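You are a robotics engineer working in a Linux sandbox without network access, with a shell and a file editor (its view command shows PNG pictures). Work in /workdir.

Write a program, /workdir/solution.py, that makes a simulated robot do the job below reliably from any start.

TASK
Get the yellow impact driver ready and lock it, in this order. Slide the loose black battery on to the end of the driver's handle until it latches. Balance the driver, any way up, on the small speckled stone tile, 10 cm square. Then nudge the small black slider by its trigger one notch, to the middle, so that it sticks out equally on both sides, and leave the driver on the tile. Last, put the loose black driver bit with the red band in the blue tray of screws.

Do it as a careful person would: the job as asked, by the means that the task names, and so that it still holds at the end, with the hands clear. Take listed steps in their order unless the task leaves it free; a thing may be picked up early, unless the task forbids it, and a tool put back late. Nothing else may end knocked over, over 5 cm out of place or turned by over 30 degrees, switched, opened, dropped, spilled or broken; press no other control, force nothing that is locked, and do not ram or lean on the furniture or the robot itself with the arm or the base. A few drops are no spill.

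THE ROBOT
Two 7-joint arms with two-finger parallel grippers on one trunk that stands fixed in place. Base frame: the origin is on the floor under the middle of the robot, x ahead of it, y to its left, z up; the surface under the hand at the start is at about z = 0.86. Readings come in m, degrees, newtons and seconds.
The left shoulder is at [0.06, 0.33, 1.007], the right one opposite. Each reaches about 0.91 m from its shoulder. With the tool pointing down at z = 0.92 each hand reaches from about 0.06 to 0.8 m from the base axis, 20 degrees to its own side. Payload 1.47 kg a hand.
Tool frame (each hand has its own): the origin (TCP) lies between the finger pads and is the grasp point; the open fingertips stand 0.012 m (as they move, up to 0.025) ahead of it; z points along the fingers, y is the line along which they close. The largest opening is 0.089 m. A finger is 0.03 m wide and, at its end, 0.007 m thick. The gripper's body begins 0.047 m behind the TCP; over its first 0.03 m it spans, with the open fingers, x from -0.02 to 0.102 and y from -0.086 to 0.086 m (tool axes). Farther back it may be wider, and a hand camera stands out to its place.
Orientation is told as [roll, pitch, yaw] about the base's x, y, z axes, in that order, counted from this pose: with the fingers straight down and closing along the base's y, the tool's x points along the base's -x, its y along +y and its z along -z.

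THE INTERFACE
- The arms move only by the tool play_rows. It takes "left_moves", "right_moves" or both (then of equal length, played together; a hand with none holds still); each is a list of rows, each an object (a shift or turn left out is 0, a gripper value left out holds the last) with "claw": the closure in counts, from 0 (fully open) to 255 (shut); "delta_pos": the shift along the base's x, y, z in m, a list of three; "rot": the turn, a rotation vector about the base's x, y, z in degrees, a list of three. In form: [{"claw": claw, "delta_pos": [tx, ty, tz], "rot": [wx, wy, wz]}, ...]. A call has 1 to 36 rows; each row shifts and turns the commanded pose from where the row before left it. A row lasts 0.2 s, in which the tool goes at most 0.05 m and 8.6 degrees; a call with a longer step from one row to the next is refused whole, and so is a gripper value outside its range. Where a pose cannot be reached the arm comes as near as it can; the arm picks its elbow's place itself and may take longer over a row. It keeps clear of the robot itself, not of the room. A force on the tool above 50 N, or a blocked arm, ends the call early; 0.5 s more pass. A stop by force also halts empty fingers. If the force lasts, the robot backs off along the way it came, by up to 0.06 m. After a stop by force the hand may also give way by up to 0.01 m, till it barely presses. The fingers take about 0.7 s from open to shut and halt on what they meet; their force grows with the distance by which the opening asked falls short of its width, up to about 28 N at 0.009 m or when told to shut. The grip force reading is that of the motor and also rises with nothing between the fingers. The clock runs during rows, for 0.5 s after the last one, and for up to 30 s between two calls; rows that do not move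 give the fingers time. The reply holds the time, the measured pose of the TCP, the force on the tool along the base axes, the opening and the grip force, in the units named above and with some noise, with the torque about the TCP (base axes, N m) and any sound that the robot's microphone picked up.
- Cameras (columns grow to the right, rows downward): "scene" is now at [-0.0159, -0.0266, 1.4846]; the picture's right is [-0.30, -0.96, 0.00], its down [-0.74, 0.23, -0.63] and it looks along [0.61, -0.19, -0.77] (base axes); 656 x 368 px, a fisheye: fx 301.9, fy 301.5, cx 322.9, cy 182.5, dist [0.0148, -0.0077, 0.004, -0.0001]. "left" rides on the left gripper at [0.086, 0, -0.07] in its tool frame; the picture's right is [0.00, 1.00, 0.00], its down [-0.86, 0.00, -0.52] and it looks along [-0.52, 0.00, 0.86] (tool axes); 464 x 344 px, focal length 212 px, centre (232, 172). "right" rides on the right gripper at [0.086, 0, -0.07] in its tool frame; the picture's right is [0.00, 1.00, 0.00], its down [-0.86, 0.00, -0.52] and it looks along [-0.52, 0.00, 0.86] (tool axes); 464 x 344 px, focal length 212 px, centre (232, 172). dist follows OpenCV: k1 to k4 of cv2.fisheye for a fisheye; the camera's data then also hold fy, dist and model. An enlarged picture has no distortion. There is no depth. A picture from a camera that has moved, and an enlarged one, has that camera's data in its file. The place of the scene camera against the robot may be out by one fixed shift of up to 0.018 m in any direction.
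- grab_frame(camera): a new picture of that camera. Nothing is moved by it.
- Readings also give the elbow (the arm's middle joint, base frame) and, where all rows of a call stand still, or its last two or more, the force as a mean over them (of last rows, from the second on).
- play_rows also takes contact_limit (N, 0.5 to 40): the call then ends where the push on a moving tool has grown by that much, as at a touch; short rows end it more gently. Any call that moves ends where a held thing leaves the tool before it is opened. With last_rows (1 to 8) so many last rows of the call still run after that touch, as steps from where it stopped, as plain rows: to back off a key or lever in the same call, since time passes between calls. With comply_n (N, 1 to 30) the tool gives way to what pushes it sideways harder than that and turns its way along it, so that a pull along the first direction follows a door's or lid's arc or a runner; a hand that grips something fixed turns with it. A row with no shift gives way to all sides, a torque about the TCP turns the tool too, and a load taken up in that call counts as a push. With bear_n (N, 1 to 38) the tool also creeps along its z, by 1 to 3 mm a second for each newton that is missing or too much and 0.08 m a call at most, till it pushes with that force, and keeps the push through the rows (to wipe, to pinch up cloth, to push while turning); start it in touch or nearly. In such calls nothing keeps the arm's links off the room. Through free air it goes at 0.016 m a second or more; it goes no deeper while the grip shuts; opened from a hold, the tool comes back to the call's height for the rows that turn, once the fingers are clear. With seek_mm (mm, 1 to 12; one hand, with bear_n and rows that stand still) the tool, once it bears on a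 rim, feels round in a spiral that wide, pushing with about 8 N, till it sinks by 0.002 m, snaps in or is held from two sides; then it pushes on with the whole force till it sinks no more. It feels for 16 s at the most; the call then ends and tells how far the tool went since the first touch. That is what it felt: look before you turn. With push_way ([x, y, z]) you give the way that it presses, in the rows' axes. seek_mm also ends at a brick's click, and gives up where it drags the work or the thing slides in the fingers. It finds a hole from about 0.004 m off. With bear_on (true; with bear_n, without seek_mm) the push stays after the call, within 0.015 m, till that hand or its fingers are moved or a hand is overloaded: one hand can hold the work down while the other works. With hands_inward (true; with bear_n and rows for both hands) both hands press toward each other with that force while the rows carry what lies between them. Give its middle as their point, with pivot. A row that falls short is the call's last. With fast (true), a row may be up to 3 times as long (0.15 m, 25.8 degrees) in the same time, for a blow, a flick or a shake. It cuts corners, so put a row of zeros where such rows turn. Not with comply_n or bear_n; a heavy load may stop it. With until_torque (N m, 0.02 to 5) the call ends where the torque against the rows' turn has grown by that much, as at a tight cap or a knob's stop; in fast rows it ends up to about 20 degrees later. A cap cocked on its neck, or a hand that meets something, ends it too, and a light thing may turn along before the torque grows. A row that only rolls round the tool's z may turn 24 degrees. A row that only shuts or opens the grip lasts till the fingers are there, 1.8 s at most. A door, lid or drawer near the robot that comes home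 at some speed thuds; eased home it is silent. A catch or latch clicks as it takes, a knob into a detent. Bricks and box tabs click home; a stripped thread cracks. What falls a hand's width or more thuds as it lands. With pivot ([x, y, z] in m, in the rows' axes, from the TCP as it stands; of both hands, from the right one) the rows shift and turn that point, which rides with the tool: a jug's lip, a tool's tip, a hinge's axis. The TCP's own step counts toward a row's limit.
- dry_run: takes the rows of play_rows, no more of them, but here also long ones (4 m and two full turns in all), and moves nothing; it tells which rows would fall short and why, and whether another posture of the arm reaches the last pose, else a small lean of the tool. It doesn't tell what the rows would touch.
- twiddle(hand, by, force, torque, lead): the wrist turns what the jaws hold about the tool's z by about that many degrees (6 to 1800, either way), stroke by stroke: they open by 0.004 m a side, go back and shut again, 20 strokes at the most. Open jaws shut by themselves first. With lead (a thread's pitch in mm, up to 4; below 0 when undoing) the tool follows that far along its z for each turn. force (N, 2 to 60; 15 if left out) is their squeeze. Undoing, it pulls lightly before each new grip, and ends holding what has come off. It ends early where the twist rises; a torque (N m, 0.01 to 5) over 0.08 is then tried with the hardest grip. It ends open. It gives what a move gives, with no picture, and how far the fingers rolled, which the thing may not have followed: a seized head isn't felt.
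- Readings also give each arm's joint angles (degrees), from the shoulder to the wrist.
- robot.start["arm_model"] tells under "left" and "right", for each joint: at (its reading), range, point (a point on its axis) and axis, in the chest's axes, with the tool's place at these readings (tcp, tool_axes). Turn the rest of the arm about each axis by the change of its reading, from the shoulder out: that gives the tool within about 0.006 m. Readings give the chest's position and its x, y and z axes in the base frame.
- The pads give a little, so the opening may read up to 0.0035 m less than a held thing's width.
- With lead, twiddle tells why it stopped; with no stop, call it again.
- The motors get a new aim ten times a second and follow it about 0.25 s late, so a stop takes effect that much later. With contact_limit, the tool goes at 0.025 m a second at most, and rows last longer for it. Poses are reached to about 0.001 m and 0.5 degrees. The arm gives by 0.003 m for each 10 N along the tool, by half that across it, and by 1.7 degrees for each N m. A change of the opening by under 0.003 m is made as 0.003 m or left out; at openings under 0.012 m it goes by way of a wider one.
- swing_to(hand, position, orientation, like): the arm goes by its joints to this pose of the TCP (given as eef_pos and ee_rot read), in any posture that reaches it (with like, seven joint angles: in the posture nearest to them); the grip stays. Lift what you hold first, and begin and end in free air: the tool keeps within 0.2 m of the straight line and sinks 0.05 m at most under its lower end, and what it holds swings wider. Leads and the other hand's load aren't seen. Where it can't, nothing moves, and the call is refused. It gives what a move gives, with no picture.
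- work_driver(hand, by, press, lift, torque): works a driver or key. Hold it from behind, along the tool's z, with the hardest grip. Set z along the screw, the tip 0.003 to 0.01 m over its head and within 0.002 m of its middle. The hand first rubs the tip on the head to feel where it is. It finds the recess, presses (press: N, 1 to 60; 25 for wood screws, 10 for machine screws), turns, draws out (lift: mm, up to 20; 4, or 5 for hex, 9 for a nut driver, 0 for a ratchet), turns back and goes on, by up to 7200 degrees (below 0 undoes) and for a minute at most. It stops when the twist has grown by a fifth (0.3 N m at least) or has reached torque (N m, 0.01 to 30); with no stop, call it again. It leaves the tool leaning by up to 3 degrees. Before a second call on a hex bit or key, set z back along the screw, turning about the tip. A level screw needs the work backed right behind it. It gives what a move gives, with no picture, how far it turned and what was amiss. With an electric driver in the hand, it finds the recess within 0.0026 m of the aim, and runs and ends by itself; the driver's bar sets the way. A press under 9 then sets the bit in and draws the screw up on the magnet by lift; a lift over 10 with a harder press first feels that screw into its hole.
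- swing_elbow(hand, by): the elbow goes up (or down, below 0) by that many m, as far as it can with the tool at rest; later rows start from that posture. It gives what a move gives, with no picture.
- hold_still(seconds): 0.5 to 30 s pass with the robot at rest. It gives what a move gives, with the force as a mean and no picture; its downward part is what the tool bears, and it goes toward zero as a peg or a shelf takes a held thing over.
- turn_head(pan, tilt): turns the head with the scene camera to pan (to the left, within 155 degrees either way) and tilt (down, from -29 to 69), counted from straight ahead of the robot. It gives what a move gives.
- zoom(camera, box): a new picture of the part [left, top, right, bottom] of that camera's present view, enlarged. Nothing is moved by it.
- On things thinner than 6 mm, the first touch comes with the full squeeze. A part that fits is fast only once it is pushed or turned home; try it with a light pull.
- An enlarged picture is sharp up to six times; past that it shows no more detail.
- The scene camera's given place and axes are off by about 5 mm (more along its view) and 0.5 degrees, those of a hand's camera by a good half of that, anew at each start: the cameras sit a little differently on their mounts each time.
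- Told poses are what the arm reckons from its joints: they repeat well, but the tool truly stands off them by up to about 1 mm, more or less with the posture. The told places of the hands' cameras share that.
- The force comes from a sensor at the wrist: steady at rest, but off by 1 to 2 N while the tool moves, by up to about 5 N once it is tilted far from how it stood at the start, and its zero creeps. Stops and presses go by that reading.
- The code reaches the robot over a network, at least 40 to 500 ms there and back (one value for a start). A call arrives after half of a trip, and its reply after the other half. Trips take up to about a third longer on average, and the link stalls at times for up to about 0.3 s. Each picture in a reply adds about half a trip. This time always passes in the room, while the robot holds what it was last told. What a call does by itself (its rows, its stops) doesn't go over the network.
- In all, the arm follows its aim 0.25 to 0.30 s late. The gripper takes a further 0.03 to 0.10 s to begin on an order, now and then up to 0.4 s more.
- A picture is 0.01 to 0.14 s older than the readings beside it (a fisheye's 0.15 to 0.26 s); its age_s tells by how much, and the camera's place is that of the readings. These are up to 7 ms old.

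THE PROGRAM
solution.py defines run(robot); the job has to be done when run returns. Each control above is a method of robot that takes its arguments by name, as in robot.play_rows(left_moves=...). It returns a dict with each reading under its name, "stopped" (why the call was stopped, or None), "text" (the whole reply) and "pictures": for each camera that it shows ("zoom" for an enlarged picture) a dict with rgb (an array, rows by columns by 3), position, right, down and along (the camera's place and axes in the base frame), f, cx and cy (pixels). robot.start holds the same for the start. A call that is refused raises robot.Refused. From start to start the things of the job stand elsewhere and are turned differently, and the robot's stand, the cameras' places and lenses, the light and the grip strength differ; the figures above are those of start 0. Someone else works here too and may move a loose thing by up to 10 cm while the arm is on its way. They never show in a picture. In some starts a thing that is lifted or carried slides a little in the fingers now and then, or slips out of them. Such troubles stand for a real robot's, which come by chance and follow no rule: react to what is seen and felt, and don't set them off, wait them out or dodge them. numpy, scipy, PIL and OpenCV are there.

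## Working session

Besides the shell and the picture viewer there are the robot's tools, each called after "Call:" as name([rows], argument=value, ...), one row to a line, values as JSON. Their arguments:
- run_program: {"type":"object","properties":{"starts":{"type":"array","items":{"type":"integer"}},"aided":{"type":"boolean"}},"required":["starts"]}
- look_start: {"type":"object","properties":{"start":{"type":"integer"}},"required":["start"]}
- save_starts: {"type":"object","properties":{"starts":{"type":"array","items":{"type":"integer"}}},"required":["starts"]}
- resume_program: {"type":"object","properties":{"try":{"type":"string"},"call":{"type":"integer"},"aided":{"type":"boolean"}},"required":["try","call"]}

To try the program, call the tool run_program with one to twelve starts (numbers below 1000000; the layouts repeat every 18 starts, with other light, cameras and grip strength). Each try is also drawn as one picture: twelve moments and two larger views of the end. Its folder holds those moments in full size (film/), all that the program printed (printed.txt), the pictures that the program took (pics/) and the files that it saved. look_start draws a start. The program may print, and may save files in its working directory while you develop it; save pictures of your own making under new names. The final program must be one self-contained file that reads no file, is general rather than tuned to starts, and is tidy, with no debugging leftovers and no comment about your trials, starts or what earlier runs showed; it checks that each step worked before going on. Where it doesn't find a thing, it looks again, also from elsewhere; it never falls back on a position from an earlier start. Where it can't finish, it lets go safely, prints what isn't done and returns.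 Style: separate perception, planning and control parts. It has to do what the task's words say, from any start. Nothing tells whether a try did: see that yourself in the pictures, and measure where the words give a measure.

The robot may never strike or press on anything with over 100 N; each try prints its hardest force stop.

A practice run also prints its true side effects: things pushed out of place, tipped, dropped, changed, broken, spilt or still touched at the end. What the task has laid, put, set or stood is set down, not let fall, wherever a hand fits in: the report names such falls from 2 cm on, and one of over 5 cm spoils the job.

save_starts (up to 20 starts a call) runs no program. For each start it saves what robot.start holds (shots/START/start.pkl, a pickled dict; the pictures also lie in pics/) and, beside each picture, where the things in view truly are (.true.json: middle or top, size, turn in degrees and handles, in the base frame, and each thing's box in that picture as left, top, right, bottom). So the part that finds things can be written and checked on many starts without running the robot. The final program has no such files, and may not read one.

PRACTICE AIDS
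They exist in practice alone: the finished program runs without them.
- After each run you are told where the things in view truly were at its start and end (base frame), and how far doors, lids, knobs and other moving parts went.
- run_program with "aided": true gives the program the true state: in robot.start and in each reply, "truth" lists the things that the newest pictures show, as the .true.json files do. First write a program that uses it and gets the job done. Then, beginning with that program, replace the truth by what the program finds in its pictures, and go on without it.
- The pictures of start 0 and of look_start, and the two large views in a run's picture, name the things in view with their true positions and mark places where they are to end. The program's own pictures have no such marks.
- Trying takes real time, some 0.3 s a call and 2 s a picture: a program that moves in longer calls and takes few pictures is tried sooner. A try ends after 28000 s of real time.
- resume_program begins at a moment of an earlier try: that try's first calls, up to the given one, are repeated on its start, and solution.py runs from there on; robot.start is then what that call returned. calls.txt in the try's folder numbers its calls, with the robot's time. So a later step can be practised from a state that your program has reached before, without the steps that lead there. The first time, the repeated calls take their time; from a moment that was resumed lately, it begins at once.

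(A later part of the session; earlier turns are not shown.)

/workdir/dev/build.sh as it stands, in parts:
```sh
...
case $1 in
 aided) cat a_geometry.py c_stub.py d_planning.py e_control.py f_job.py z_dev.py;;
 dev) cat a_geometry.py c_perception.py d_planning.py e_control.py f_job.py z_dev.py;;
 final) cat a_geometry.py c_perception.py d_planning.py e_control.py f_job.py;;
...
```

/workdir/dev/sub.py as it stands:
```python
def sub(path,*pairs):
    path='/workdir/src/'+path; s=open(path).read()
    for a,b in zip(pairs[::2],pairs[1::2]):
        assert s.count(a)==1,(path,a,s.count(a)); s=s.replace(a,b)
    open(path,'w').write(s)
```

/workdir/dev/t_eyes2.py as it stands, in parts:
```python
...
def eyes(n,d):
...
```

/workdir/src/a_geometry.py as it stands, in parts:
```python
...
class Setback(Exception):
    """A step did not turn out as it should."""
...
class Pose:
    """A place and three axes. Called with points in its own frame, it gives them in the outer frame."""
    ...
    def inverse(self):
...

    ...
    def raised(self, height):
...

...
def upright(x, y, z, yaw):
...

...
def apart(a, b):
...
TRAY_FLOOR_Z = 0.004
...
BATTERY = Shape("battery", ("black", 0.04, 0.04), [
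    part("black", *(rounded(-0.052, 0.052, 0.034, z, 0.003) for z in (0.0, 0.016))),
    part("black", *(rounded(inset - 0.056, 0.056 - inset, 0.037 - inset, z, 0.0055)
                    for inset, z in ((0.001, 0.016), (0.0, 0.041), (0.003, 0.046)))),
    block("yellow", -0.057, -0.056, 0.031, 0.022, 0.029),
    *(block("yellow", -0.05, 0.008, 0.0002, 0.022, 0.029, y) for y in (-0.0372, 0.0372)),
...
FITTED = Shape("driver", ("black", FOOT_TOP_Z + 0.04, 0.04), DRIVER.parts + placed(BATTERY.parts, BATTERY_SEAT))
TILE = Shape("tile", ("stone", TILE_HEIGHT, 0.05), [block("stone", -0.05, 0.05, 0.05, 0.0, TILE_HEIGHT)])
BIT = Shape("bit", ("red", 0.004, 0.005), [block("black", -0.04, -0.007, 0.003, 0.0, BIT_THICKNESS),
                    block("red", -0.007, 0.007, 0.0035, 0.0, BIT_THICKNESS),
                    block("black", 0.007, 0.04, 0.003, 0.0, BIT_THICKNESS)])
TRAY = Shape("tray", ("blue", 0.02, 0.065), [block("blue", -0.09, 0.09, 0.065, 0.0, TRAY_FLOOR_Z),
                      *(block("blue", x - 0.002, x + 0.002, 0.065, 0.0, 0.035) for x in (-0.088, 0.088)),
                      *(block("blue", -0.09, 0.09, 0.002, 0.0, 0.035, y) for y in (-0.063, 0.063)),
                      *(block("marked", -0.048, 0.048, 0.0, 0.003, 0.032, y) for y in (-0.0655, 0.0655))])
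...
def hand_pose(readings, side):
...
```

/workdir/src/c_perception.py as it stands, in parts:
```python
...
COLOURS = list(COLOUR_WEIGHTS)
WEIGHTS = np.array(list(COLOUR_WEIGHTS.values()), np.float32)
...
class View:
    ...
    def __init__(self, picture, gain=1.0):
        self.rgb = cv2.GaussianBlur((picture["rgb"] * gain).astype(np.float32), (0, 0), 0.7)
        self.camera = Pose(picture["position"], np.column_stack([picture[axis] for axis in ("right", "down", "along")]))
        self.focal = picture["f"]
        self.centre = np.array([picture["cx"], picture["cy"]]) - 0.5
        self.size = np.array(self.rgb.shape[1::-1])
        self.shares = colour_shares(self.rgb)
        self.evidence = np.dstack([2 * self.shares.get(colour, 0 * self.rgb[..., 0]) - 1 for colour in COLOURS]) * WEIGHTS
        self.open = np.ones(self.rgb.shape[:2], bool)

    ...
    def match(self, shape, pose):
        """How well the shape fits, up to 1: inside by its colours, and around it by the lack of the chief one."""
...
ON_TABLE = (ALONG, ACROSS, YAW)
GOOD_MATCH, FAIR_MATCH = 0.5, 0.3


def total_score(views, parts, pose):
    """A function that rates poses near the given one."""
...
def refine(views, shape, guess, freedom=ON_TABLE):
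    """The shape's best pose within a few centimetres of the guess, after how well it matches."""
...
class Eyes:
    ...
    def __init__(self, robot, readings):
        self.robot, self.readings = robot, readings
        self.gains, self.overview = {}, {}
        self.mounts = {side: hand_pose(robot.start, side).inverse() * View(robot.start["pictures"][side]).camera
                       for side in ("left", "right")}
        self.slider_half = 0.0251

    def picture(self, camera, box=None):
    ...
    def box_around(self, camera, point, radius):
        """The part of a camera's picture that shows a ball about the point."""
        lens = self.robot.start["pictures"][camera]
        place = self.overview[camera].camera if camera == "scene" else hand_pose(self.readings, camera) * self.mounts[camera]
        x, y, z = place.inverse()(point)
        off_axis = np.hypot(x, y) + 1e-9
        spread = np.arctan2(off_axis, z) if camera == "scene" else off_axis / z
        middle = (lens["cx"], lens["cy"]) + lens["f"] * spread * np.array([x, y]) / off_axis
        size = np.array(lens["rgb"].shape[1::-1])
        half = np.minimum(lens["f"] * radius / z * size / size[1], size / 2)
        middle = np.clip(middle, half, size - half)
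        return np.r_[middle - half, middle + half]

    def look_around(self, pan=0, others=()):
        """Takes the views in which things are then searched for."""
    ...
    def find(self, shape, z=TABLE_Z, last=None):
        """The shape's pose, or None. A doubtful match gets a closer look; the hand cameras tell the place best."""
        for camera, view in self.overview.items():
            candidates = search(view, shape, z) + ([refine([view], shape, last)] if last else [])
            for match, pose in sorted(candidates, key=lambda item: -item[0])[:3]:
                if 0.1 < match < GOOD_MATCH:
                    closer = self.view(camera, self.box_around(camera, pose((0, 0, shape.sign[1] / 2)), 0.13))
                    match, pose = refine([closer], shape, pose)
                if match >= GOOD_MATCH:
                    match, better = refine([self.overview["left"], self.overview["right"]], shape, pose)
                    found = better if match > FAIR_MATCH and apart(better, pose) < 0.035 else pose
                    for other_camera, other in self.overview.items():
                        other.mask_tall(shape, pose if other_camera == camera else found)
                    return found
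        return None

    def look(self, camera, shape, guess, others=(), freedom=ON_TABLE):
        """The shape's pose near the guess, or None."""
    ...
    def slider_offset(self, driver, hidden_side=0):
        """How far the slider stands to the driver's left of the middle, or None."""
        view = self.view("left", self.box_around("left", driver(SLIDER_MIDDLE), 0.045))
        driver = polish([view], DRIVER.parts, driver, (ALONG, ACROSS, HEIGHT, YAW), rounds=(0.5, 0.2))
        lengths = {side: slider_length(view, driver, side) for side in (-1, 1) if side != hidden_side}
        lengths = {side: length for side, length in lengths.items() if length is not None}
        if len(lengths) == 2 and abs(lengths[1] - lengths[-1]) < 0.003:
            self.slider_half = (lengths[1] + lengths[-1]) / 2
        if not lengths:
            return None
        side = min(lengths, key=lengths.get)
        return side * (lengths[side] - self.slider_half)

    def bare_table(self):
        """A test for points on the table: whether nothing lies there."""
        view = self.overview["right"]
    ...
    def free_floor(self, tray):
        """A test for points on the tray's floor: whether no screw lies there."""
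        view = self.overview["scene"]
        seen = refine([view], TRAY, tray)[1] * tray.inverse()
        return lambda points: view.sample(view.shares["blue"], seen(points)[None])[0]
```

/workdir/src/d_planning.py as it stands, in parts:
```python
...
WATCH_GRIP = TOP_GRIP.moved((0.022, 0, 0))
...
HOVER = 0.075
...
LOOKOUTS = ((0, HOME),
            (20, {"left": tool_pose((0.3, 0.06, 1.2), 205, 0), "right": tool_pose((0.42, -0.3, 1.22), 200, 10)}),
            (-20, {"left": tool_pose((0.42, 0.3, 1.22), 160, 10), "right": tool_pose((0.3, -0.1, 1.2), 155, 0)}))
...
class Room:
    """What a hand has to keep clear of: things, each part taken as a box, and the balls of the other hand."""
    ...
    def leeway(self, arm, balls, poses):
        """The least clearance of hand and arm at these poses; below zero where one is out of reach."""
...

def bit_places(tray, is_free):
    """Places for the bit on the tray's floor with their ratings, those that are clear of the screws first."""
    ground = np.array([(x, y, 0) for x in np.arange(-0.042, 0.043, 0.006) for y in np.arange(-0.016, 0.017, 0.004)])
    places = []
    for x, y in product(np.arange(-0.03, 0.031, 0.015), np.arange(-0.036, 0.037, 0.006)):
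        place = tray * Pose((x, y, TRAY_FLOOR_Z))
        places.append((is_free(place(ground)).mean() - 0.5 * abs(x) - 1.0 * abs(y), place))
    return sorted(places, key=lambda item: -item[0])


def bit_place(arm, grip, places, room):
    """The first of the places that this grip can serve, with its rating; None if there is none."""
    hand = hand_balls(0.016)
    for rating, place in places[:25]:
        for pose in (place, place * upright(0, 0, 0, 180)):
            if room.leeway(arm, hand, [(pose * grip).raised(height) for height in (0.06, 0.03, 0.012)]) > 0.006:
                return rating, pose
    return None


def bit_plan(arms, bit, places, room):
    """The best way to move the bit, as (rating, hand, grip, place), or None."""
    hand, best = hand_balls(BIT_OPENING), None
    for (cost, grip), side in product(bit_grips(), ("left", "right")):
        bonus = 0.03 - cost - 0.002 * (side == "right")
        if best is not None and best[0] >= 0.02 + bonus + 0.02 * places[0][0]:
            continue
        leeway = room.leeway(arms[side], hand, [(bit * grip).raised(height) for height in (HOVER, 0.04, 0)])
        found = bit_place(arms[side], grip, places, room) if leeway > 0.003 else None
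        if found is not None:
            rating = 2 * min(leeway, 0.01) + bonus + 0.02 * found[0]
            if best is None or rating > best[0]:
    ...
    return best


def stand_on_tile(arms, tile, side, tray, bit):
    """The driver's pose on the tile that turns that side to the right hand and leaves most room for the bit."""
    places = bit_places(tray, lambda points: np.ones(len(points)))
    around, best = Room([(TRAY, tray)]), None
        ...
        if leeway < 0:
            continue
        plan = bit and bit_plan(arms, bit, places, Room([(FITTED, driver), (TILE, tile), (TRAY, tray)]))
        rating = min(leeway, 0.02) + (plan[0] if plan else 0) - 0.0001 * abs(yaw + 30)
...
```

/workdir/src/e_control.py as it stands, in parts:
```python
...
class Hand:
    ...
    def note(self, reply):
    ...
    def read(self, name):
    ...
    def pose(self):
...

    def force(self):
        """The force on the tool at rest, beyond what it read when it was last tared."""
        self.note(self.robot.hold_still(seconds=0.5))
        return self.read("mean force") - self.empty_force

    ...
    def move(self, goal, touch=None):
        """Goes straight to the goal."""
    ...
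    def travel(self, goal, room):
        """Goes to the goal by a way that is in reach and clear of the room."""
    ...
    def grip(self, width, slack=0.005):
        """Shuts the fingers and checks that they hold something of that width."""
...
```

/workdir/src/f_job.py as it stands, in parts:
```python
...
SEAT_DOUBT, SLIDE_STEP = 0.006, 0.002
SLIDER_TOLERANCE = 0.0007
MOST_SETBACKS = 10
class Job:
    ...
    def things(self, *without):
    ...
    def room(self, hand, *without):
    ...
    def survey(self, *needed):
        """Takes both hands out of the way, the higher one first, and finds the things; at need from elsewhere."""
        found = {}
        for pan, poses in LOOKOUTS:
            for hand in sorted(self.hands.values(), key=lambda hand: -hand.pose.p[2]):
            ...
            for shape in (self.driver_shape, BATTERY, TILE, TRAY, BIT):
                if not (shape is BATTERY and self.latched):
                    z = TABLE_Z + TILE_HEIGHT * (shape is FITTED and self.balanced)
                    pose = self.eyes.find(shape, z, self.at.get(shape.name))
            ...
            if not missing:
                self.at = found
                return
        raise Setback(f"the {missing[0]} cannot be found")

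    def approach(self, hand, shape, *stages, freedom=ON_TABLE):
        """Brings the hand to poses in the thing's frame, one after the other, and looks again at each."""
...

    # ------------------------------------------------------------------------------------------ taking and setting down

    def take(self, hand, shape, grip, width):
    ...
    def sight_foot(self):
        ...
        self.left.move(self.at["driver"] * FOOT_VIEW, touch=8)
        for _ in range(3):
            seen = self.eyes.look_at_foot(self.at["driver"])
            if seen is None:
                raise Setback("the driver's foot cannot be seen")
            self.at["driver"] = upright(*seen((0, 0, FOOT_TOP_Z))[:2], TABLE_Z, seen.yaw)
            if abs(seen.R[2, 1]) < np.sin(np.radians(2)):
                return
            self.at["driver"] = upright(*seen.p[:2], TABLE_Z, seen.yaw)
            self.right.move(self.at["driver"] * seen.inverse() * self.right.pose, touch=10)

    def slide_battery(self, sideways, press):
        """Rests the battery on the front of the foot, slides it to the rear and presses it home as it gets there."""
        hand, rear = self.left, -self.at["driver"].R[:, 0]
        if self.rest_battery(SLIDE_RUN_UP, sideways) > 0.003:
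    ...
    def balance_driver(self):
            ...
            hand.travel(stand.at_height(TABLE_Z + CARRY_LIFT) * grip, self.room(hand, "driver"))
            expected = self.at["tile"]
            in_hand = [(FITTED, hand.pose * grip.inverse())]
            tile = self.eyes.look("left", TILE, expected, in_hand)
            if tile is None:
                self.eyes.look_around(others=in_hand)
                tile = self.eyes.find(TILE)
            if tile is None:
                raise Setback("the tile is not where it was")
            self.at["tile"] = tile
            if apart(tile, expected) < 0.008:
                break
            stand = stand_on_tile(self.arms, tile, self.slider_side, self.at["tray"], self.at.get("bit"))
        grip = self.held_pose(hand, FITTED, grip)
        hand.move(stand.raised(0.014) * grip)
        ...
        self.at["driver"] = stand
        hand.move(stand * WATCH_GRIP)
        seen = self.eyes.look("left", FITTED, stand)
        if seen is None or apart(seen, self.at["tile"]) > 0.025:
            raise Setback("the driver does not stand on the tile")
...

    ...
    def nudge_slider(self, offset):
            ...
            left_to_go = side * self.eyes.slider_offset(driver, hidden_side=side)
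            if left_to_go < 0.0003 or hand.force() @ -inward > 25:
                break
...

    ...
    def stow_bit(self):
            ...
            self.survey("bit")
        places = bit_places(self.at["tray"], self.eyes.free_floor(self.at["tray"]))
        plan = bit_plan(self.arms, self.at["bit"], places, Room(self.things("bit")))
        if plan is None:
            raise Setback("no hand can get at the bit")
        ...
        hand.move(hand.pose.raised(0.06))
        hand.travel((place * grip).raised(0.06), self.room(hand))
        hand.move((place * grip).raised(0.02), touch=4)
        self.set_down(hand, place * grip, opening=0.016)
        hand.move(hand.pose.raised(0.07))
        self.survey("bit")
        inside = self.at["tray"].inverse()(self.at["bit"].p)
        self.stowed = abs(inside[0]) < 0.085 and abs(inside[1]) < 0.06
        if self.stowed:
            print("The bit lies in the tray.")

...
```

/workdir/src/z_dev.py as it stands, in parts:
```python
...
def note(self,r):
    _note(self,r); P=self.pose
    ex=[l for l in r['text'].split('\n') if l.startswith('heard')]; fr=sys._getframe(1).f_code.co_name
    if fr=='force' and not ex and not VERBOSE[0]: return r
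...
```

```bash
cd /workdir; cat > /tmp/e.py <<'E'
exec(open('/workdir/dev/sub.py').read())
sub('c_perception.py',
'''        self.slider_half = 0.0251
''','',
'''GOOD_MATCH, FAIR_MATCH = 0.5, 0.3
''','''GOOD_MATCH, FAIR_MATCH = 0.5, 0.3
# How far each end of the centred slider seems to reach, seen from the hand that holds the battery.
SLIDER_SEEN_LENGTH = 0.0258
''',
'''        if len(lengths) == 2 and abs(lengths[1] - lengths[-1]) < 0.003:
            self.slider_half = (lengths[1] + lengths[-1]) / 2
        if not lengths:
            return None
        side = min(lengths, key=lengths.get)
        return side * (lengths[side] - self.slider_half)
''','''        if not lengths:
            return None
        if len(lengths) == 2 and abs(lengths[1] - lengths[-1]) < 0.003:
            return (lengths[1] - lengths[-1]) / 2
        side = min(lengths, key=lengths.get)
        return side * (lengths[side] - SLIDER_SEEN_LENGTH)
''',
'''        for camera, view in self.overview.items():
            candidates =''','''        # The blur at its edges costs a thin thing much of its match.
        needed = FAIR_MATCH + 0.05 if shape is BIT else GOOD_MATCH
        for camera, view in self.overview.items():
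            candidates =''',
'''                if match >= GOOD_MATCH:
''','''                if match >= needed:
''',
'''        place = self.overview[camera].camera if camera == "scene" else hand_pose(self.readings, camera) * self.mounts[camera]
''','''        if camera == "scene":
            place = self.overview[camera].camera
        else:
            place = hand_pose(self.readings, camera) * self.mounts[camera]
''',
'''        self.evidence = np.dstack([2 * self.shares.get(colour, 0 * self.rgb[..., 0]) - 1 for colour in COLOURS]) * WEIGHTS
''','''        self.evidence = WEIGHTS * np.dstack([2 * self.shares.get(colour, 0 * self.rgb[..., 0]) - 1
                                             for colour in COLOURS])
''',
'''        """A test for points on the tray's floor: whether no screw lies there."""
        view = self.overview["scene"]
        seen = refine([view], TRAY, tray)[1] * tray.inverse()
''','''        """A test for points on the tray's floor, in its frame: whether no screw lies there."""
        view = self.overview["scene"]
        seen = refine([view], TRAY, tray)[1]
''')
sub('d_planning.py',
'''def bit_places(tray, is_free):
    """Places for the bit on the tray's floor with their ratings, those that are clear of the screws first."""''',
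'''def bit_places(is_free):
    """Places for the bit in the tray's frame with their ratings, those that are clear of the screws first."""''',
'place = tray * Pose((x, y, TRAY_FLOOR_Z))','place = Pose((x, y, TRAY_FLOOR_Z))',
'def bit_place(arm, grip, places, room):','def bit_place(arm, grip, tray, places, room):',
'''        for pose in (place, place * upright(0, 0, 0, 180)):
            if room.leeway(arm, hand, [(pose * grip).raised(height) for height in (0.06, 0.03, 0.012)]) > 0.006:''',
'''        for pose in (tray * place, tray * place * upright(0, 0, 0, 180)):
            if room.leeway(arm, hand, [(pose * grip).raised(height) for height in (HOVER, 0.03, 0.012)]) > 0.006:''',
'def bit_plan(arms, bit, places, room):','def bit_plan(arms, bit, tray, places, room):',
'bit_place(arms[side], grip, places, room)','bit_place(arms[side], grip, tray, places, room)',
'places = bit_places(tray, lambda','places = bit_places(lambda',
'bit_plan(arms, bit, places, Room([(FITTED','bit_plan(arms, bit, tray, places, Room([(FITTED')
sub('f_job.py',
'''        found = {}
        for pan, poses in LOOKOUTS:''','''        found = {"tile": self.at["tile"]} if self.balanced else {}
        for pan, poses in LOOKOUTS:''',
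'''                if not (shape is BATTERY and self.latched):
''','''                if not (shape is BATTERY and self.latched or shape is TILE and self.balanced):
''',
'''                self.at = found
                return
''','''                self.at = found
                self.balanced = self.balanced and apart(found["driver"], found["tile"]) < 0.03
                self.stowed = "bit" in found and lies_in_tray(found["bit"], found["tray"])
                return
''',
'''    # ------------------------------------------------------------------------------------------ taking and setting down
''','''    def find_again(self, hand, shape, others):
        """Finds the thing under a hand that carries something, or wherever it has gone; tells how far that is."""
        expected = self.at[shape.name]
        seen = self.eyes.look(hand.side, shape, expected, others)
        if seen is None:
            self.eyes.look_around(others=others)
            seen = self.eyes.find(shape)
        if seen is None:
            raise Setback(f"the {shape.name} is not where it was")
        self.at[shape.name] = seen
        return apart(seen, expected)

    # ------------------------------------------------------------------------------------------ taking and setting down
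''',
'''            expected = self.at["tile"]
            in_hand = [(FITTED, hand.pose * grip.inverse())]
            tile = self.eyes.look("left", TILE, expected, in_hand)
            if tile is None:
                self.eyes.look_around(others=in_hand)
                tile = self.eyes.find(TILE)
            if tile is None:
                raise Setback("the tile is not where it was")
            self.at["tile"] = tile
            if apart(tile, expected) < 0.008:
                break
            stand = stand_on_tile(self.arms, tile, self.slider_side, self.at["tray"], self.at.get("bit"))
''','''            if self.find_again(hand, TILE, [(FITTED, hand.pose * grip.inverse())]) < 0.008:
                break
            stand = stand_on_tile(self.arms, self.at["tile"], self.slider_side, self.at["tray"], self.at.get("bit"))
''',
'''        hand.move(stand * WATCH_GRIP)
''','''        hand.move(stand * WATCH_GRIP)
        hand.rest(2)
''',
'if left_to_go < 0.0003 or','if left_to_go < 0.00045 or',
'SLIDER_TOLERANCE = 0.0007','SLIDER_TOLERANCE = 0.0008',
'''        places = bit_places(self.at["tray"], self.eyes.free_floor(self.at["tray"]))
        plan = bit_plan(self.arms, self.at["bit"], places, Room(self.things("bit")))
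''','''        places = bit_places(self.eyes.free_floor(self.at["tray"]))
        plan = bit_plan(self.arms, self.at["bit"], self.at["tray"], places, Room(self.things("bit")))
''',
'''        hand.travel((place * grip).raised(0.06), self.room(hand))
        hand.move((place * grip).raised(0.02), touch=4)
''','''        for _ in range(3):
            hand.travel((place * grip).raised(HOVER), self.room(hand))
            moved = self.find_again(hand, TRAY, self.things("bit", "tray"))
            served = bit_place(hand.arm, grip, self.at["tray"], places, Room(self.things("bit")))
            if served is None:
                raise Setback("the hand cannot get into the tray")
            if moved < 0.015 and np.allclose(served[1].R, place.R, atol=0.2):
                break
            place = served[1]
        place = served[1]
        hand.move((place * grip).raised(0.05))
        hand.move((place * grip).raised(0.02), touch=4)
''',
'''        hand.move(hand.pose.raised(0.07))
        self.survey("bit")
        inside = self.at["tray"].inverse()(self.at["bit"].p)
        self.stowed = abs(inside[0]) < 0.085 and abs(inside[1]) < 0.06
''','''        hand.move(hand.pose.raised(0.07))
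        self.at["bit"] = place
        self.survey("bit")
''')
sub('d_planning.py','''def bit_places(is_free):''','''def lies_in_tray(bit, tray):
    return bool((np.abs((tray.inverse() * bit)([(-0.04, 0, 0), (0.04, 0, 0)])[:, :2]) < (0.092, 0.067)).all())


def bit_places(is_free):''')
sub('e_control.py','''    def force(self):
        """The force on the tool at rest, beyond what it read when it was last tared."""
        self.note(self.robot.hold_still(seconds=0.5))
''','''    def rest(self, seconds):
        self.note(self.robot.hold_still(seconds=seconds))

    def force(self):
        """The force on the tool at rest, beyond what it read when it was last tared."""
        self.rest(0.5)
''')
sub('z_dev.py',"fr=sys._getframe(1).f_code.co_name","fr=sys._getframe(1).f_code.co_name; fr='force' if fr=='rest' else fr")
E
python /tmp/e.py; bash dev/build.sh dev
```

```text
1490 solution.py
```

Call:
run_program(starts=[28,29,32,20,22,23])

```text
start 28: the program ran to its end; ended at 367 s after 295 calls; force stops 0; side effects: none; picture: runs/023_start28/film.png
truly, at the start (base frame, m): yellow impact driver middle [0.608, -0.184, 0.948], turned -81.0 degrees; black countertop sample middle [0.481, 0.221, 0.87], turned 171.0 degrees; yellow impact driver direction slider middle [0.6, -0.156, 0.918], slid to 0.004 (shut -0.004, open 0.004); driver bit middle [0.306, 0.264, 0.864], turned -119.0 degrees; screw tray middle [0.62, 0.1, 0.877], turned -90.0 degrees; yellow impact driver battery middle [0.365, 0.02, 0.883], turned -180.0 degrees; caulking gun trigger middle [0.425, -0.254, 0.878], turned to -0.0 degrees (shut 0.0, open 20.0); yellow impact driver battery release catch middle [0.306, 0.02, 0.873], slid to -0.0 (shut 0.0, open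 0.003); yellow impact driver trigger middle [0.607, -0.176, 0.938], slid to -0.0 (shut 0.0, open 0.008); caulking gun middle [0.413, -0.312, 0.881], turned 10.0 degrees; cabinet screw middle [0.591, 0.149, 0.868], turned -88.0 degrees; cabinet screw middle [0.592, 0.079, 0.868], turned -85.0 degrees; cabinet screw middle [0.612, 0.147, 0.868], turned -94.0 degrees; cabinet screw middle [0.61, 0.08, 0.868], turned -88.0 degrees; cabinet screw middle [0.632, 0.147, 0.868], turned -96.0 degrees; tack cloth middle [0.368, 0.447, 0.863], its own corners [[0.44, 0.536, 0.864], [0.283, 0.519, 0.863], [0.298, 0.362, 0.863], [0.454, 0.379, 0.864]], 100% lying open
truly, at the end (base frame, m): yellow impact driver middle [0.511, 0.216, 0.968], turned -16.0 degrees; black countertop sample middle [0.481, 0.221, 0.87], turned 171.0 degrees; yellow impact driver direction slider middle [0.483, 0.225, 0.938], slid to -0.0009 (shut -0.004, open 0.004); driver bit middle [0.306, 0.264, 0.864], turned -119.0 degrees; screw tray middle [0.62, 0.1, 0.877], turned -90.0 degrees; yellow impact driver battery gauge button middle [0.534, 0.191, 1.088], slid to -0.0 (shut 0.0, open 0.003); yellow impact driver battery release catch middle [0.539, 0.209, 1.069], slid to -0.0 (shut 0.0, open 0.003); yellow impact driver battery middle [0.482, 0.224, 1.079], turned -15.0 degrees; yellow impact driver trigger middle [0.503, 0.218, 0.958], slid to -0.0 (shut 0.0, open 0.008); cabinet screw middle [0.571, 0.148, 0.868], turned -89.0 degrees; cabinet screw middle [0.591, 0.149, 0.868], turned -88.0 degrees; cabinet screw middle [0.612, 0.147, 0.868], turned -94.0 degrees; cabinet screw middle [0.632, 0.147, 0.868], turned -96.0 degrees; cabinet screw middle [0.592, 0.079, 0.868], turned -85.0 degrees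; cabinet screw middle [0.61, 0.08, 0.868], turned -88.0 degrees; microfiber cloth middle [0.601, 0.38, 0.866], its own corners [[0.651, 0.481, 0.863], [0.648, 0.48, 0.869], [0.645, 0.281, 0.869], [0.649, 0.281, 0.863]], 52% lying open
truly, parts that move: yellow impact driver direction slider slides from -4 (shut) to 4 (open) mm: 4 at the start, -0.9 to 4 on the way, -0.9 at the end; caulking gun trigger turns from 0 (shut) to 20 (open) degrees: -0 at the start, -0 to -0 on the way, -0 at the end; yellow impact driver battery release catch slides from 0 (shut) to 3 (open) mm: -0 at the start, -0 to -0 on the way, -0 at the end; yellow impact driver trigger slides from 0 (shut) to 8 (open) mm: -0 at the start, -0 to -0 on the way, -0 at the end; yellow impact driver battery gauge button slides from 0 (shut) to 3 (open) mm: -0 at the start, -0 to -0 on the way, -0 at the end
   slide_battery (0, 17) None
The battery is latched.
The driver stands on the tile.
Setback: the slider sticks out on the far side.
Setback: the driver is not where it was.
Setback: the driver is not where it was.
Setback: the driver is not where it was.
Setback: the driver is not where it was.
Setback: the driver is not where it was.
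gave up

start 29: the program ran to its end; ended at 373 s after 272 calls; force stops 0; side effects: none; picture: runs/023_start29/film.png
truly, at the start (base frame, m): yellow impact driver middle [0.543, -0.315, 0.948], turned -91.0 degrees; black countertop sample middle [0.406, 0.149, 0.87], turned -34.0 degrees; yellow impact driver direction slider middle [0.54, -0.286, 0.918], slid to 0.004 (shut -0.004, open 0.004); driver bit middle [0.295, 0.021, 0.864], turned -108.0 degrees; screw tray middle [0.505, -0.048, 0.877], turned 105.0 degrees; yellow impact driver battery middle [0.315, -0.08, 0.883], turned 180.0 degrees; yellow impact driver battery release catch middle [0.256, -0.08, 0.873], slid to -0.0 (shut 0.0, open 0.003); cabinet screw middle [0.509, -0.026, 0.868], turned 107.0 degrees; cabinet screw middle [0.526, -0.021, 0.868], turned 109.0 degrees; caulking gun trigger middle [0.375, -0.354, 0.878], turned to -0.0 degrees (shut 0.0, open 20.0); cabinet screw middle [0.505, -0.097, 0.868], turned 99.0 degrees; cabinet screw middle [0.547, -0.017, 0.868], turned 101.0 degrees; yellow impact driver trigger middle [0.543, -0.308, 0.938], slid to -0.0 (shut 0.0, open 0.008); cabinet screw middle [0.525, -0.092, 0.868], turned 101.0 degrees; caulking gun middle [0.363, -0.413, 0.881], turned 10.0 degrees; cabinet screw middle [0.545, -0.088, 0.868], turned 107.0 degrees
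truly, at the end (base frame, m): yellow impact driver middle [0.441, 0.134, 0.968], turned -30.0 degrees; black countertop sample middle [0.406, 0.149, 0.87], turned -34.0 degrees; yellow impact driver direction slider middle [0.416, 0.149, 0.938], slid to -0.0008 (shut -0.004, open 0.004); driver bit middle [0.295, 0.021, 0.864], turned -108.0 degrees; screw tray middle [0.505, -0.048, 0.877], turned 105.0 degrees; yellow impact driver battery gauge button middle [0.457, 0.104, 1.088], slid to -0.0 (shut 0.0, open 0.003); yellow impact driver battery release catch middle [0.466, 0.12, 1.069], slid to -0.0 (shut 0.0, open 0.003); yellow impact driver battery middle [0.415, 0.149, 1.079], turned -30.0 degrees; yellow impact driver trigger middle [0.434, 0.138, 0.958], slid to -0.0 (shut 0.0, open 0.008); cabinet screw middle [0.509, -0.026, 0.868], turned 107.0 degrees; cabinet screw middle [0.526, -0.021, 0.868], turned 109.0 degrees; cabinet screw middle [0.547, -0.017, 0.868], turned 101.0 degrees; microfiber cloth middle [0.551, 0.28, 0.866], its own corners [[0.601, 0.381, 0.863], [0.598, 0.38, 0.869], [0.595, 0.181, 0.869], [0.599, 0.181, 0.863]], 52% lying open; cabinet screw middle [0.525, -0.092, 0.868], turned 101.0 degrees; cabinet screw middle [0.505, -0.097, 0.868], turned 99.0 degrees; cabinet screw middle [0.545, -0.088, 0.868], turned 107.0 degrees
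truly, parts that move: yellow impact driver direction slider slides from -4 (shut) to 4 (open) mm: 4 at the start, -0.8 to 4 on the way, -0.8 at the end; yellow impact driver battery release catch slides from 0 (shut) to 3 (open) mm: -0 at the start, -0 to -0 on the way, -0 at the end; caulking gun trigger turns from 0 (shut) to 20 (open) degrees: -0 at the start, -0 to -0 on the way, -0 at the end; yellow impact driver trigger slides from 0 (shut) to 8 (open) mm: -0 at the start, -0 to -0 on the way, -0 at the end; yellow impact driver battery gauge button slides from 0 (shut) to 3 (open) mm: -0 at the start, -0 to -0 on the way, -0 at the end
   renew_grip () None
   slide_battery (0, 17) None
The battery is latched.
The driver stands on the tile.
Setback: the slider sticks out on the far side.
Setback: the driver is not where it was.
Setback: the driver is not where it was.
Setback: the driver is not where it was.
Setback: the driver is not where it was.
Setback: the driver is not where it was.
gave up

start 32: the program ran to its end; ended at 516 s after 292 calls; force stops 0; side effects: none; picture: runs/023_start32/film.png
truly, at the start (base frame, m): yellow impact driver middle [0.573, -0.157, 0.948], turned -98.0 degrees; black countertop sample middle [0.423, 0.175, 0.87], turned 69.0 degrees; yellow impact driver direction slider middle [0.573, -0.128, 0.918], slid to 0.004 (shut -0.004, open 0.004); driver bit middle [0.279, 0.241, 0.864], turned -148.0 degrees; screw tray middle [0.57, 0.05, 0.877], turned -90.0 degrees; yellow impact driver trigger middle [0.574, -0.149, 0.938], slid to -0.0 (shut 0.0, open 0.008); yellow impact driver battery middle [0.315, -0.03, 0.883], turned 180.0 degrees; caulking gun trigger middle [0.375, -0.304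, 0.878], turned to -0.0 degrees (shut 0.0, open 20.0); caulking gun middle [0.363, -0.363, 0.881], turned 10.0 degrees; cabinet screw middle [0.541, 0.099, 0.868], turned -88.0 degrees; cabinet screw middle [0.562, 0.097, 0.868], turned -94.0 degrees; cabinet screw middle [0.542, 0.029, 0.868], turned -85.0 degrees; cabinet screw middle [0.582, 0.097, 0.868], turned -96.0 degrees; tack cloth middle [0.318, 0.396, 0.863], its own corners [[0.39, 0.486, 0.864], [0.234, 0.469, 0.863], [0.248, 0.312, 0.863], [0.404, 0.329, 0.864]], 100% lying open; cabinet screw middle [0.56, 0.029, 0.868], turned -88.0 degrees; microfiber cloth middle [0.551, 0.33, 0.866], its own corners [[0.601, 0.431, 0.863], [0.598, 0.43, 0.869], [0.595, 0.231, 0.869], [0.599, 0.231, 0.863]], 52% lying open
truly, at the end (base frame, m): yellow impact driver middle [0.458, 0.171, 0.968], turned -15.0 degrees; black countertop sample middle [0.423, 0.175, 0.87], turned 69.0 degrees; yellow impact driver direction slider middle [0.43, 0.179, 0.938], slid to -0.0 (shut -0.004, open 0.004); driver bit middle [0.279, 0.241, 0.864], turned -148.0 degrees; screw tray middle [0.57, 0.05, 0.877], turned -90.0 degrees; yellow impact driver battery middle [0.429, 0.179, 1.079], turned -15.0 degrees; yellow impact driver trigger middle [0.451, 0.173, 0.958], slid to -0.0 (shut 0.0, open 0.008); caulking gun trigger middle [0.375, -0.304, 0.878], turned to -0.0 degrees (shut 0.0, open 20.0); caulking gun middle [0.363, -0.363, 0.881], turned 10.0 degrees; tack cloth middle [0.318, 0.396, 0.863], its own corners [[0.39, 0.486, 0.864], [0.234, 0.469, 0.863], [0.248, 0.312, 0.863], [0.404, 0.329, 0.864]], 100% lying open; cabinet screw middle [0.541, 0.099, 0.868], turned -88.0 degrees; microfiber cloth middle [0.551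, 0.33, 0.866], its own corners [[0.601, 0.431, 0.863], [0.598, 0.43, 0.869], [0.595, 0.231, 0.869], [0.599, 0.231, 0.863]], 52% lying open; cabinet screw middle [0.562, 0.097, 0.868], turned -94.0 degrees; cabinet screw middle [0.582, 0.097, 0.868], turned -96.0 degrees
truly, parts that move: yellow impact driver direction slider slides from -4 (shut) to 4 (open) mm: 4 at the start, -0 to 4 on the way, -0 at the end; yellow impact driver trigger slides from 0 (shut) to 8 (open) mm: -0 at the start, -0 to -0 on the way, -0 at the end; caulking gun trigger turns from 0 (shut) to 20 (open) degrees: -0 at the start, -0 to -0 on the way, -0 at the end; yellow impact driver battery gauge button slides from 0 (shut) to 3 (open) mm: -0 at the start, -0 to -0 on the way, -0 at the end; yellow impact driver battery release catch slides from 0 (shut) to 3 (open) mm: -0 at the start, -0 to -0 on the way, -0 at the end
   renew_grip () None
   slide_battery (0, 17) None
The battery is latched.
The driver stands on the tile.
The slider is 0.2 mm from the middle.
Setback: the right hand has no free way.
Setback: the right hand has no free way.
Setback: the right hand has no free way.
Setback: the right hand has no free way.
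Setback: the right hand has no free way.
Setback: the right hand has no free way.
gave up

start 20: the program ran to its end; ended at 285 s after 207 calls; force stops 0; side effects: none; picture: runs/023_start20/film.png
truly, at the start (base frame, m): yellow impact driver middle [0.39, -0.05, 0.948], turned 180.0 degrees; black countertop sample middle [0.279, 0.141, 0.87], turned -96.0 degrees; yellow impact driver direction slider middle [0.419, -0.046, 0.918], slid to 0.004 (shut -0.004, open 0.004); driver bit middle [0.28, 0.303, 0.864], turned -27.0 degrees; screw tray middle [0.529, 0.117, 0.877], turned 67.0 degrees; yellow impact driver trigger middle [0.398, -0.05, 0.938], slid to -0.0 (shut 0.0, open 0.008); yellow impact driver battery middle [0.315, 0.02, 0.883], turned 180.0 degrees; cabinet screw middle [0.5, 0.078, 0.868], turned 61.0 degrees; caulking gun trigger middle [0.375, -0.254, 0.878], turned to -0.0 degrees (shut 0.0, open 20.0); cabinet screw middle [0.519, 0.07, 0.868], turned 63.0 degrees; cabinet screw middle [0.546, 0.132, 0.868], turned 69.0 degrees; cabinet screw middle [0.537, 0.061, 0.868], turned 70.0 degrees; cabinet screw middle [0.563, 0.126, 0.868], turned 72.0 degrees; cabinet screw middle [0.555, 0.054, 0.868], turned 69.0 degrees; cabinet screw middle [0.582, 0.116, 0.868], turned 64.0 degrees; caulking gun middle [0.363, -0.313, 0.881], turned 10.0 degrees
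truly, at the end (base frame, m): yellow impact driver middle [0.308, 0.126, 0.968], turned -29.0 degrees; black countertop sample middle [0.279, 0.141, 0.87], turned -96.0 degrees; yellow impact driver direction slider middle [0.283, 0.14, 0.938], slid to -0.0 (shut -0.004, open 0.004); driver bit middle [0.548, 0.136, 0.874], turned 67.0 degrees; screw tray middle [0.529, 0.117, 0.877], turned 67.0 degrees; yellow impact driver battery middle [0.282, 0.141, 1.079], turned -29.0 degrees; yellow impact driver battery gauge button middle [0.325, 0.096, 1.088], slid to -0.0 (shut 0.0, open 0.003); yellow impact driver trigger middle [0.302, 0.13, 0.958], slid to -0.0 (shut 0.0, open 0.008); caulking gun trigger middle [0.375, -0.254, 0.878], turned to -0.0 degrees (shut 0.0, open 20.0); caulking gun middle [0.363, -0.313, 0.881], turned 10.0 degrees; cabinet screw middle [0.5, 0.078, 0.868], turned 61.0 degrees; cabinet screw middle [0.546, 0.132, 0.868], turned 69.0 degrees; cabinet screw middle [0.519, 0.07, 0.868], turned 63.0 degrees; tack cloth middle [0.318, 0.446, 0.863], its own corners [[0.39, 0.536, 0.864], [0.234, 0.519, 0.863], [0.248, 0.362, 0.863], [0.405, 0.379, 0.864]], 100% lying open; cabinet screw middle [0.563, 0.126, 0.868], turned 72.0 degrees; cabinet screw middle [0.537, 0.061, 0.868], turned 70.0 degrees
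truly, parts that move: yellow impact driver direction slider slides from -4 (shut) to 4 (open) mm: 4 at the start, 0 to 4 on the way, -0 at the end; yellow impact driver trigger slides from 0 (shut) to 8 (open) mm: -0 at the start, -0 to -0 on the way, -0 at the end; caulking gun trigger turns from 0 (shut) to 20 (open) degrees: -0 at the start, -0 to -0 on the way, -0 at the end; yellow impact driver battery gauge button slides from 0 (shut) to 3 (open) mm: -0 at the start, -0 to -0 on the way, -0 at the end; yellow impact driver battery release catch slides from 0 (shut) to 3 (open) mm: -0 at the start, -0 to -0 on the way, -0 at the end
   slide_battery (0, 17) None
The battery is latched.
The driver stands on the tile.
The slider is 0.2 mm from the middle.
The bit lies in the tray.

start 22: the program ran to its end; ended at 338 s after 287 calls; force stops 1, the hardest at 50 N; side effects: driver bit is still touched; picture: runs/023_start22/film.png
truly, at the start (base frame, m): yellow impact driver middle [0.39, -0.1, 0.948], turned 180.0 degrees; black countertop sample middle [0.348, 0.163, 0.87], turned -106.0 degrees; yellow impact driver direction slider middle [0.419, -0.096, 0.918], slid to 0.004 (shut -0.004, open 0.004); driver bit middle [0.316, 0.066, 0.864], turned -165.0 degrees; screw tray middle [0.53, 0.043, 0.877], turned 95.0 degrees; yellow impact driver trigger middle [0.398, -0.1, 0.938], slid to -0.0 (shut 0.0, open 0.008); caulking gun trigger middle [0.375, -0.304, 0.878], turned to -0.0 degrees (shut 0.0, open 20.0); yellow impact driver battery middle [0.315, -0.03, 0.883], turned -180.0 degrees; caulking gun middle [0.363, -0.362, 0.881], turned 10.0 degrees; cabinet screw middle [0.522, -0.005, 0.868], turned 89.0 degrees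; cabinet screw middle [0.538, 0.064, 0.868], turned 97.0 degrees
truly, at the end (base frame, m): yellow impact driver middle [0.375, 0.143, 0.968], turned -45.0 degrees; black countertop sample middle [0.348, 0.163, 0.87], turned -106.0 degrees; yellow impact driver direction slider middle [0.355, 0.164, 0.938], slid to -0.0004 (shut -0.004, open 0.004); driver bit middle [0.339, 0.002, 0.863], turned 65.0 degrees; screw tray middle [0.53, 0.043, 0.877], turned 95.0 degrees; yellow impact driver battery middle [0.354, 0.164, 1.079], turned -45.0 degrees; yellow impact driver trigger middle [0.37, 0.148, 0.958], slid to -0.0 (shut 0.0, open 0.008); yellow impact driver battery gauge button middle [0.383, 0.11, 1.088], slid to -0.0 (shut 0.0, open 0.003); cabinet screw middle [0.522, -0.005, 0.868], turned 89.0 degrees; cabinet screw middle [0.542, -0.003, 0.868], turned 91.0 degrees; cabinet screw middle [0.538, 0.064, 0.868], turned 97.0 degrees; cabinet screw middle [0.563, -0.003, 0.868], turned 97.0 degrees; cabinet screw middle [0.556, 0.066, 0.868], turned 100.0 degrees; cabinet screw middle [0.583, -0.001, 0.868], turned 96.0 degrees; cabinet screw middle [0.577, 0.067, 0.868], turned 91.0 degrees; caulking gun trigger middle [0.375, -0.304, 0.878], turned to -0.0 degrees (shut 0.0, open 20.0)
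truly, parts that move: yellow impact driver direction slider slides from -4 (shut) to 4 (open) mm: 4 at the start, -0.4 to 4 on the way, -0.4 at the end; yellow impact driver trigger slides from 0 (shut) to 8 (open) mm: -0 at the start, -0 to -0 on the way, -0 at the end; caulking gun trigger turns from 0 (shut) to 20 (open) degrees: -0 at the start, -0 to -0 on the way, -0 at the end; yellow impact driver battery gauge button slides from 0 (shut) to 3 (open) mm: -0 at the start, -0 to -0 on the way, -0 at the end; yellow impact driver battery release catch slides from 0 (shut) to 3 (open) mm: -0 at the start, -0 to -0 on the way, -0 at the end
   slide_battery (0, 17) None
The battery is latched.
The driver stands on the tile.
The slider is 0.7 mm from the middle.
Setback: the right hand was stopped in row 32 (right hand): the held thing left the tool; the commanded pose is now the measured one.
Setback: the right hand did not get its grip.
Setback: the right hand was stopped in row 2 (right hand): the held thing left the tool; the commanded pose is now the measured one.
Setback: the bit is not where it was.
Setback: the right hand was stopped in row 1 (right hand): the force on the tool passed its limit at 50 N (the readings are from after the stop); the commanded pose is now the measured one.
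Setback: the right hand did not get its grip.
gave up

start 23: the program ran to its end; ended at 285 s after 220 calls; force stops 0; side effects: none; picture: runs/023_start23/film.png
truly, at the start (base frame, m): yellow impact driver middle [0.39, -0.1, 0.948], turned 180.0 degrees; black countertop sample middle [0.398, 0.199, 0.87], turned 49.0 degrees; yellow impact driver direction slider middle [0.419, -0.096, 0.918], slid to 0.004 (shut -0.004, open 0.004); driver bit middle [0.26, 0.085, 0.864], turned 129.0 degrees; screw tray middle [0.57, 0.05, 0.877], turned -90.0 degrees; yellow impact driver trigger middle [0.398, -0.1, 0.938], slid to -0.0 (shut 0.0, open 0.008); yellow impact driver battery middle [0.315, -0.03, 0.883], turned 180.0 degrees; yellow impact driver battery gauge button middle [0.256, -0.012, 0.892], slid to -0.0 (shut 0.0, open 0.003); caulking gun trigger middle [0.375, -0.304, 0.878], turned to -0.0 degrees (shut 0.0, open 20.0); cabinet screw middle [0.541, 0.099, 0.868], turned -88.0 degrees; cabinet screw middle [0.562, 0.097, 0.868], turned -94.0 degrees; cabinet screw middle [0.542, 0.029, 0.868], turned -85.0 degrees; cabinet screw middle [0.582, 0.097, 0.868], turned -96.0 degrees; cabinet screw middle [0.56, 0.029, 0.868], turned -88.0 degrees; caulking gun middle [0.363, -0.363, 0.881], turned 10.0 degrees; microfiber cloth middle [0.551, 0.33, 0.866], its own corners [[0.601, 0.431, 0.863], [0.598, 0.43, 0.869], [0.595, 0.231, 0.869], [0.599, 0.231, 0.863]], 52% lying open
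truly, at the end (base frame, m): yellow impact driver middle [0.429, 0.187, 0.968], turned -30.0 degrees; black countertop sample middle [0.398, 0.199, 0.87], turned 49.0 degrees; yellow impact driver direction slider middle [0.404, 0.201, 0.938], slid to 0.0002 (shut -0.004, open 0.004); driver bit middle [0.591, 0.025, 0.867], turned -90.0 degrees; screw tray middle [0.57, 0.05, 0.877], turned -90.0 degrees; yellow impact driver battery middle [0.403, 0.201, 1.079], turned -30.0 degrees; yellow impact driver trigger middle [0.423, 0.19, 0.958], slid to -0.0 (shut 0.0, open 0.008); caulking gun trigger middle [0.375, -0.304, 0.878], turned to -0.0 degrees (shut 0.0, open 20.0); caulking gun middle [0.363, -0.363, 0.881], turned 10.0 degrees; tack cloth middle [0.318, 0.396, 0.863], its own corners [[0.39, 0.486, 0.864], [0.234, 0.469, 0.863], [0.248, 0.312, 0.863], [0.404, 0.329, 0.864]], 100% lying open; cabinet screw middle [0.541, 0.099, 0.868], turned -88.0 degrees; microfiber cloth middle [0.551, 0.33, 0.866], its own corners [[0.601, 0.431, 0.863], [0.598, 0.43, 0.869], [0.595, 0.231, 0.869], [0.599, 0.231, 0.863]], 52% lying open; cabinet screw middle [0.562, 0.097, 0.868], turned -94.0 degrees
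truly, parts that move: yellow impact driver direction slider slides from -4 (shut) to 4 (open) mm: 4 at the start, 0.2 to 4 on the way, 0.2 at the end; yellow impact driver trigger slides from 0 (shut) to 8 (open) mm: -0 at the start, -0 to -0 on the way, -0 at the end; yellow impact driver battery gauge button slides from 0 (shut) to 3 (open) mm: -0 at the start, -0 to -0 on the way, -0 at the end; caulking gun trigger turns from 0 (shut) to 20 (open) degrees: -0 at the start, -0 to -0 on the way, -0 at the end; yellow impact driver battery release catch slides from 0 (shut) to 3 (open) mm: -0 at the start, -0 to -0 on the way, -0 at the end
   slide_battery (0, 17) None
The battery is latched.
The driver stands on the tile.
The slider is 0.3 mm from the middle.
The bit lies in the tray.
```

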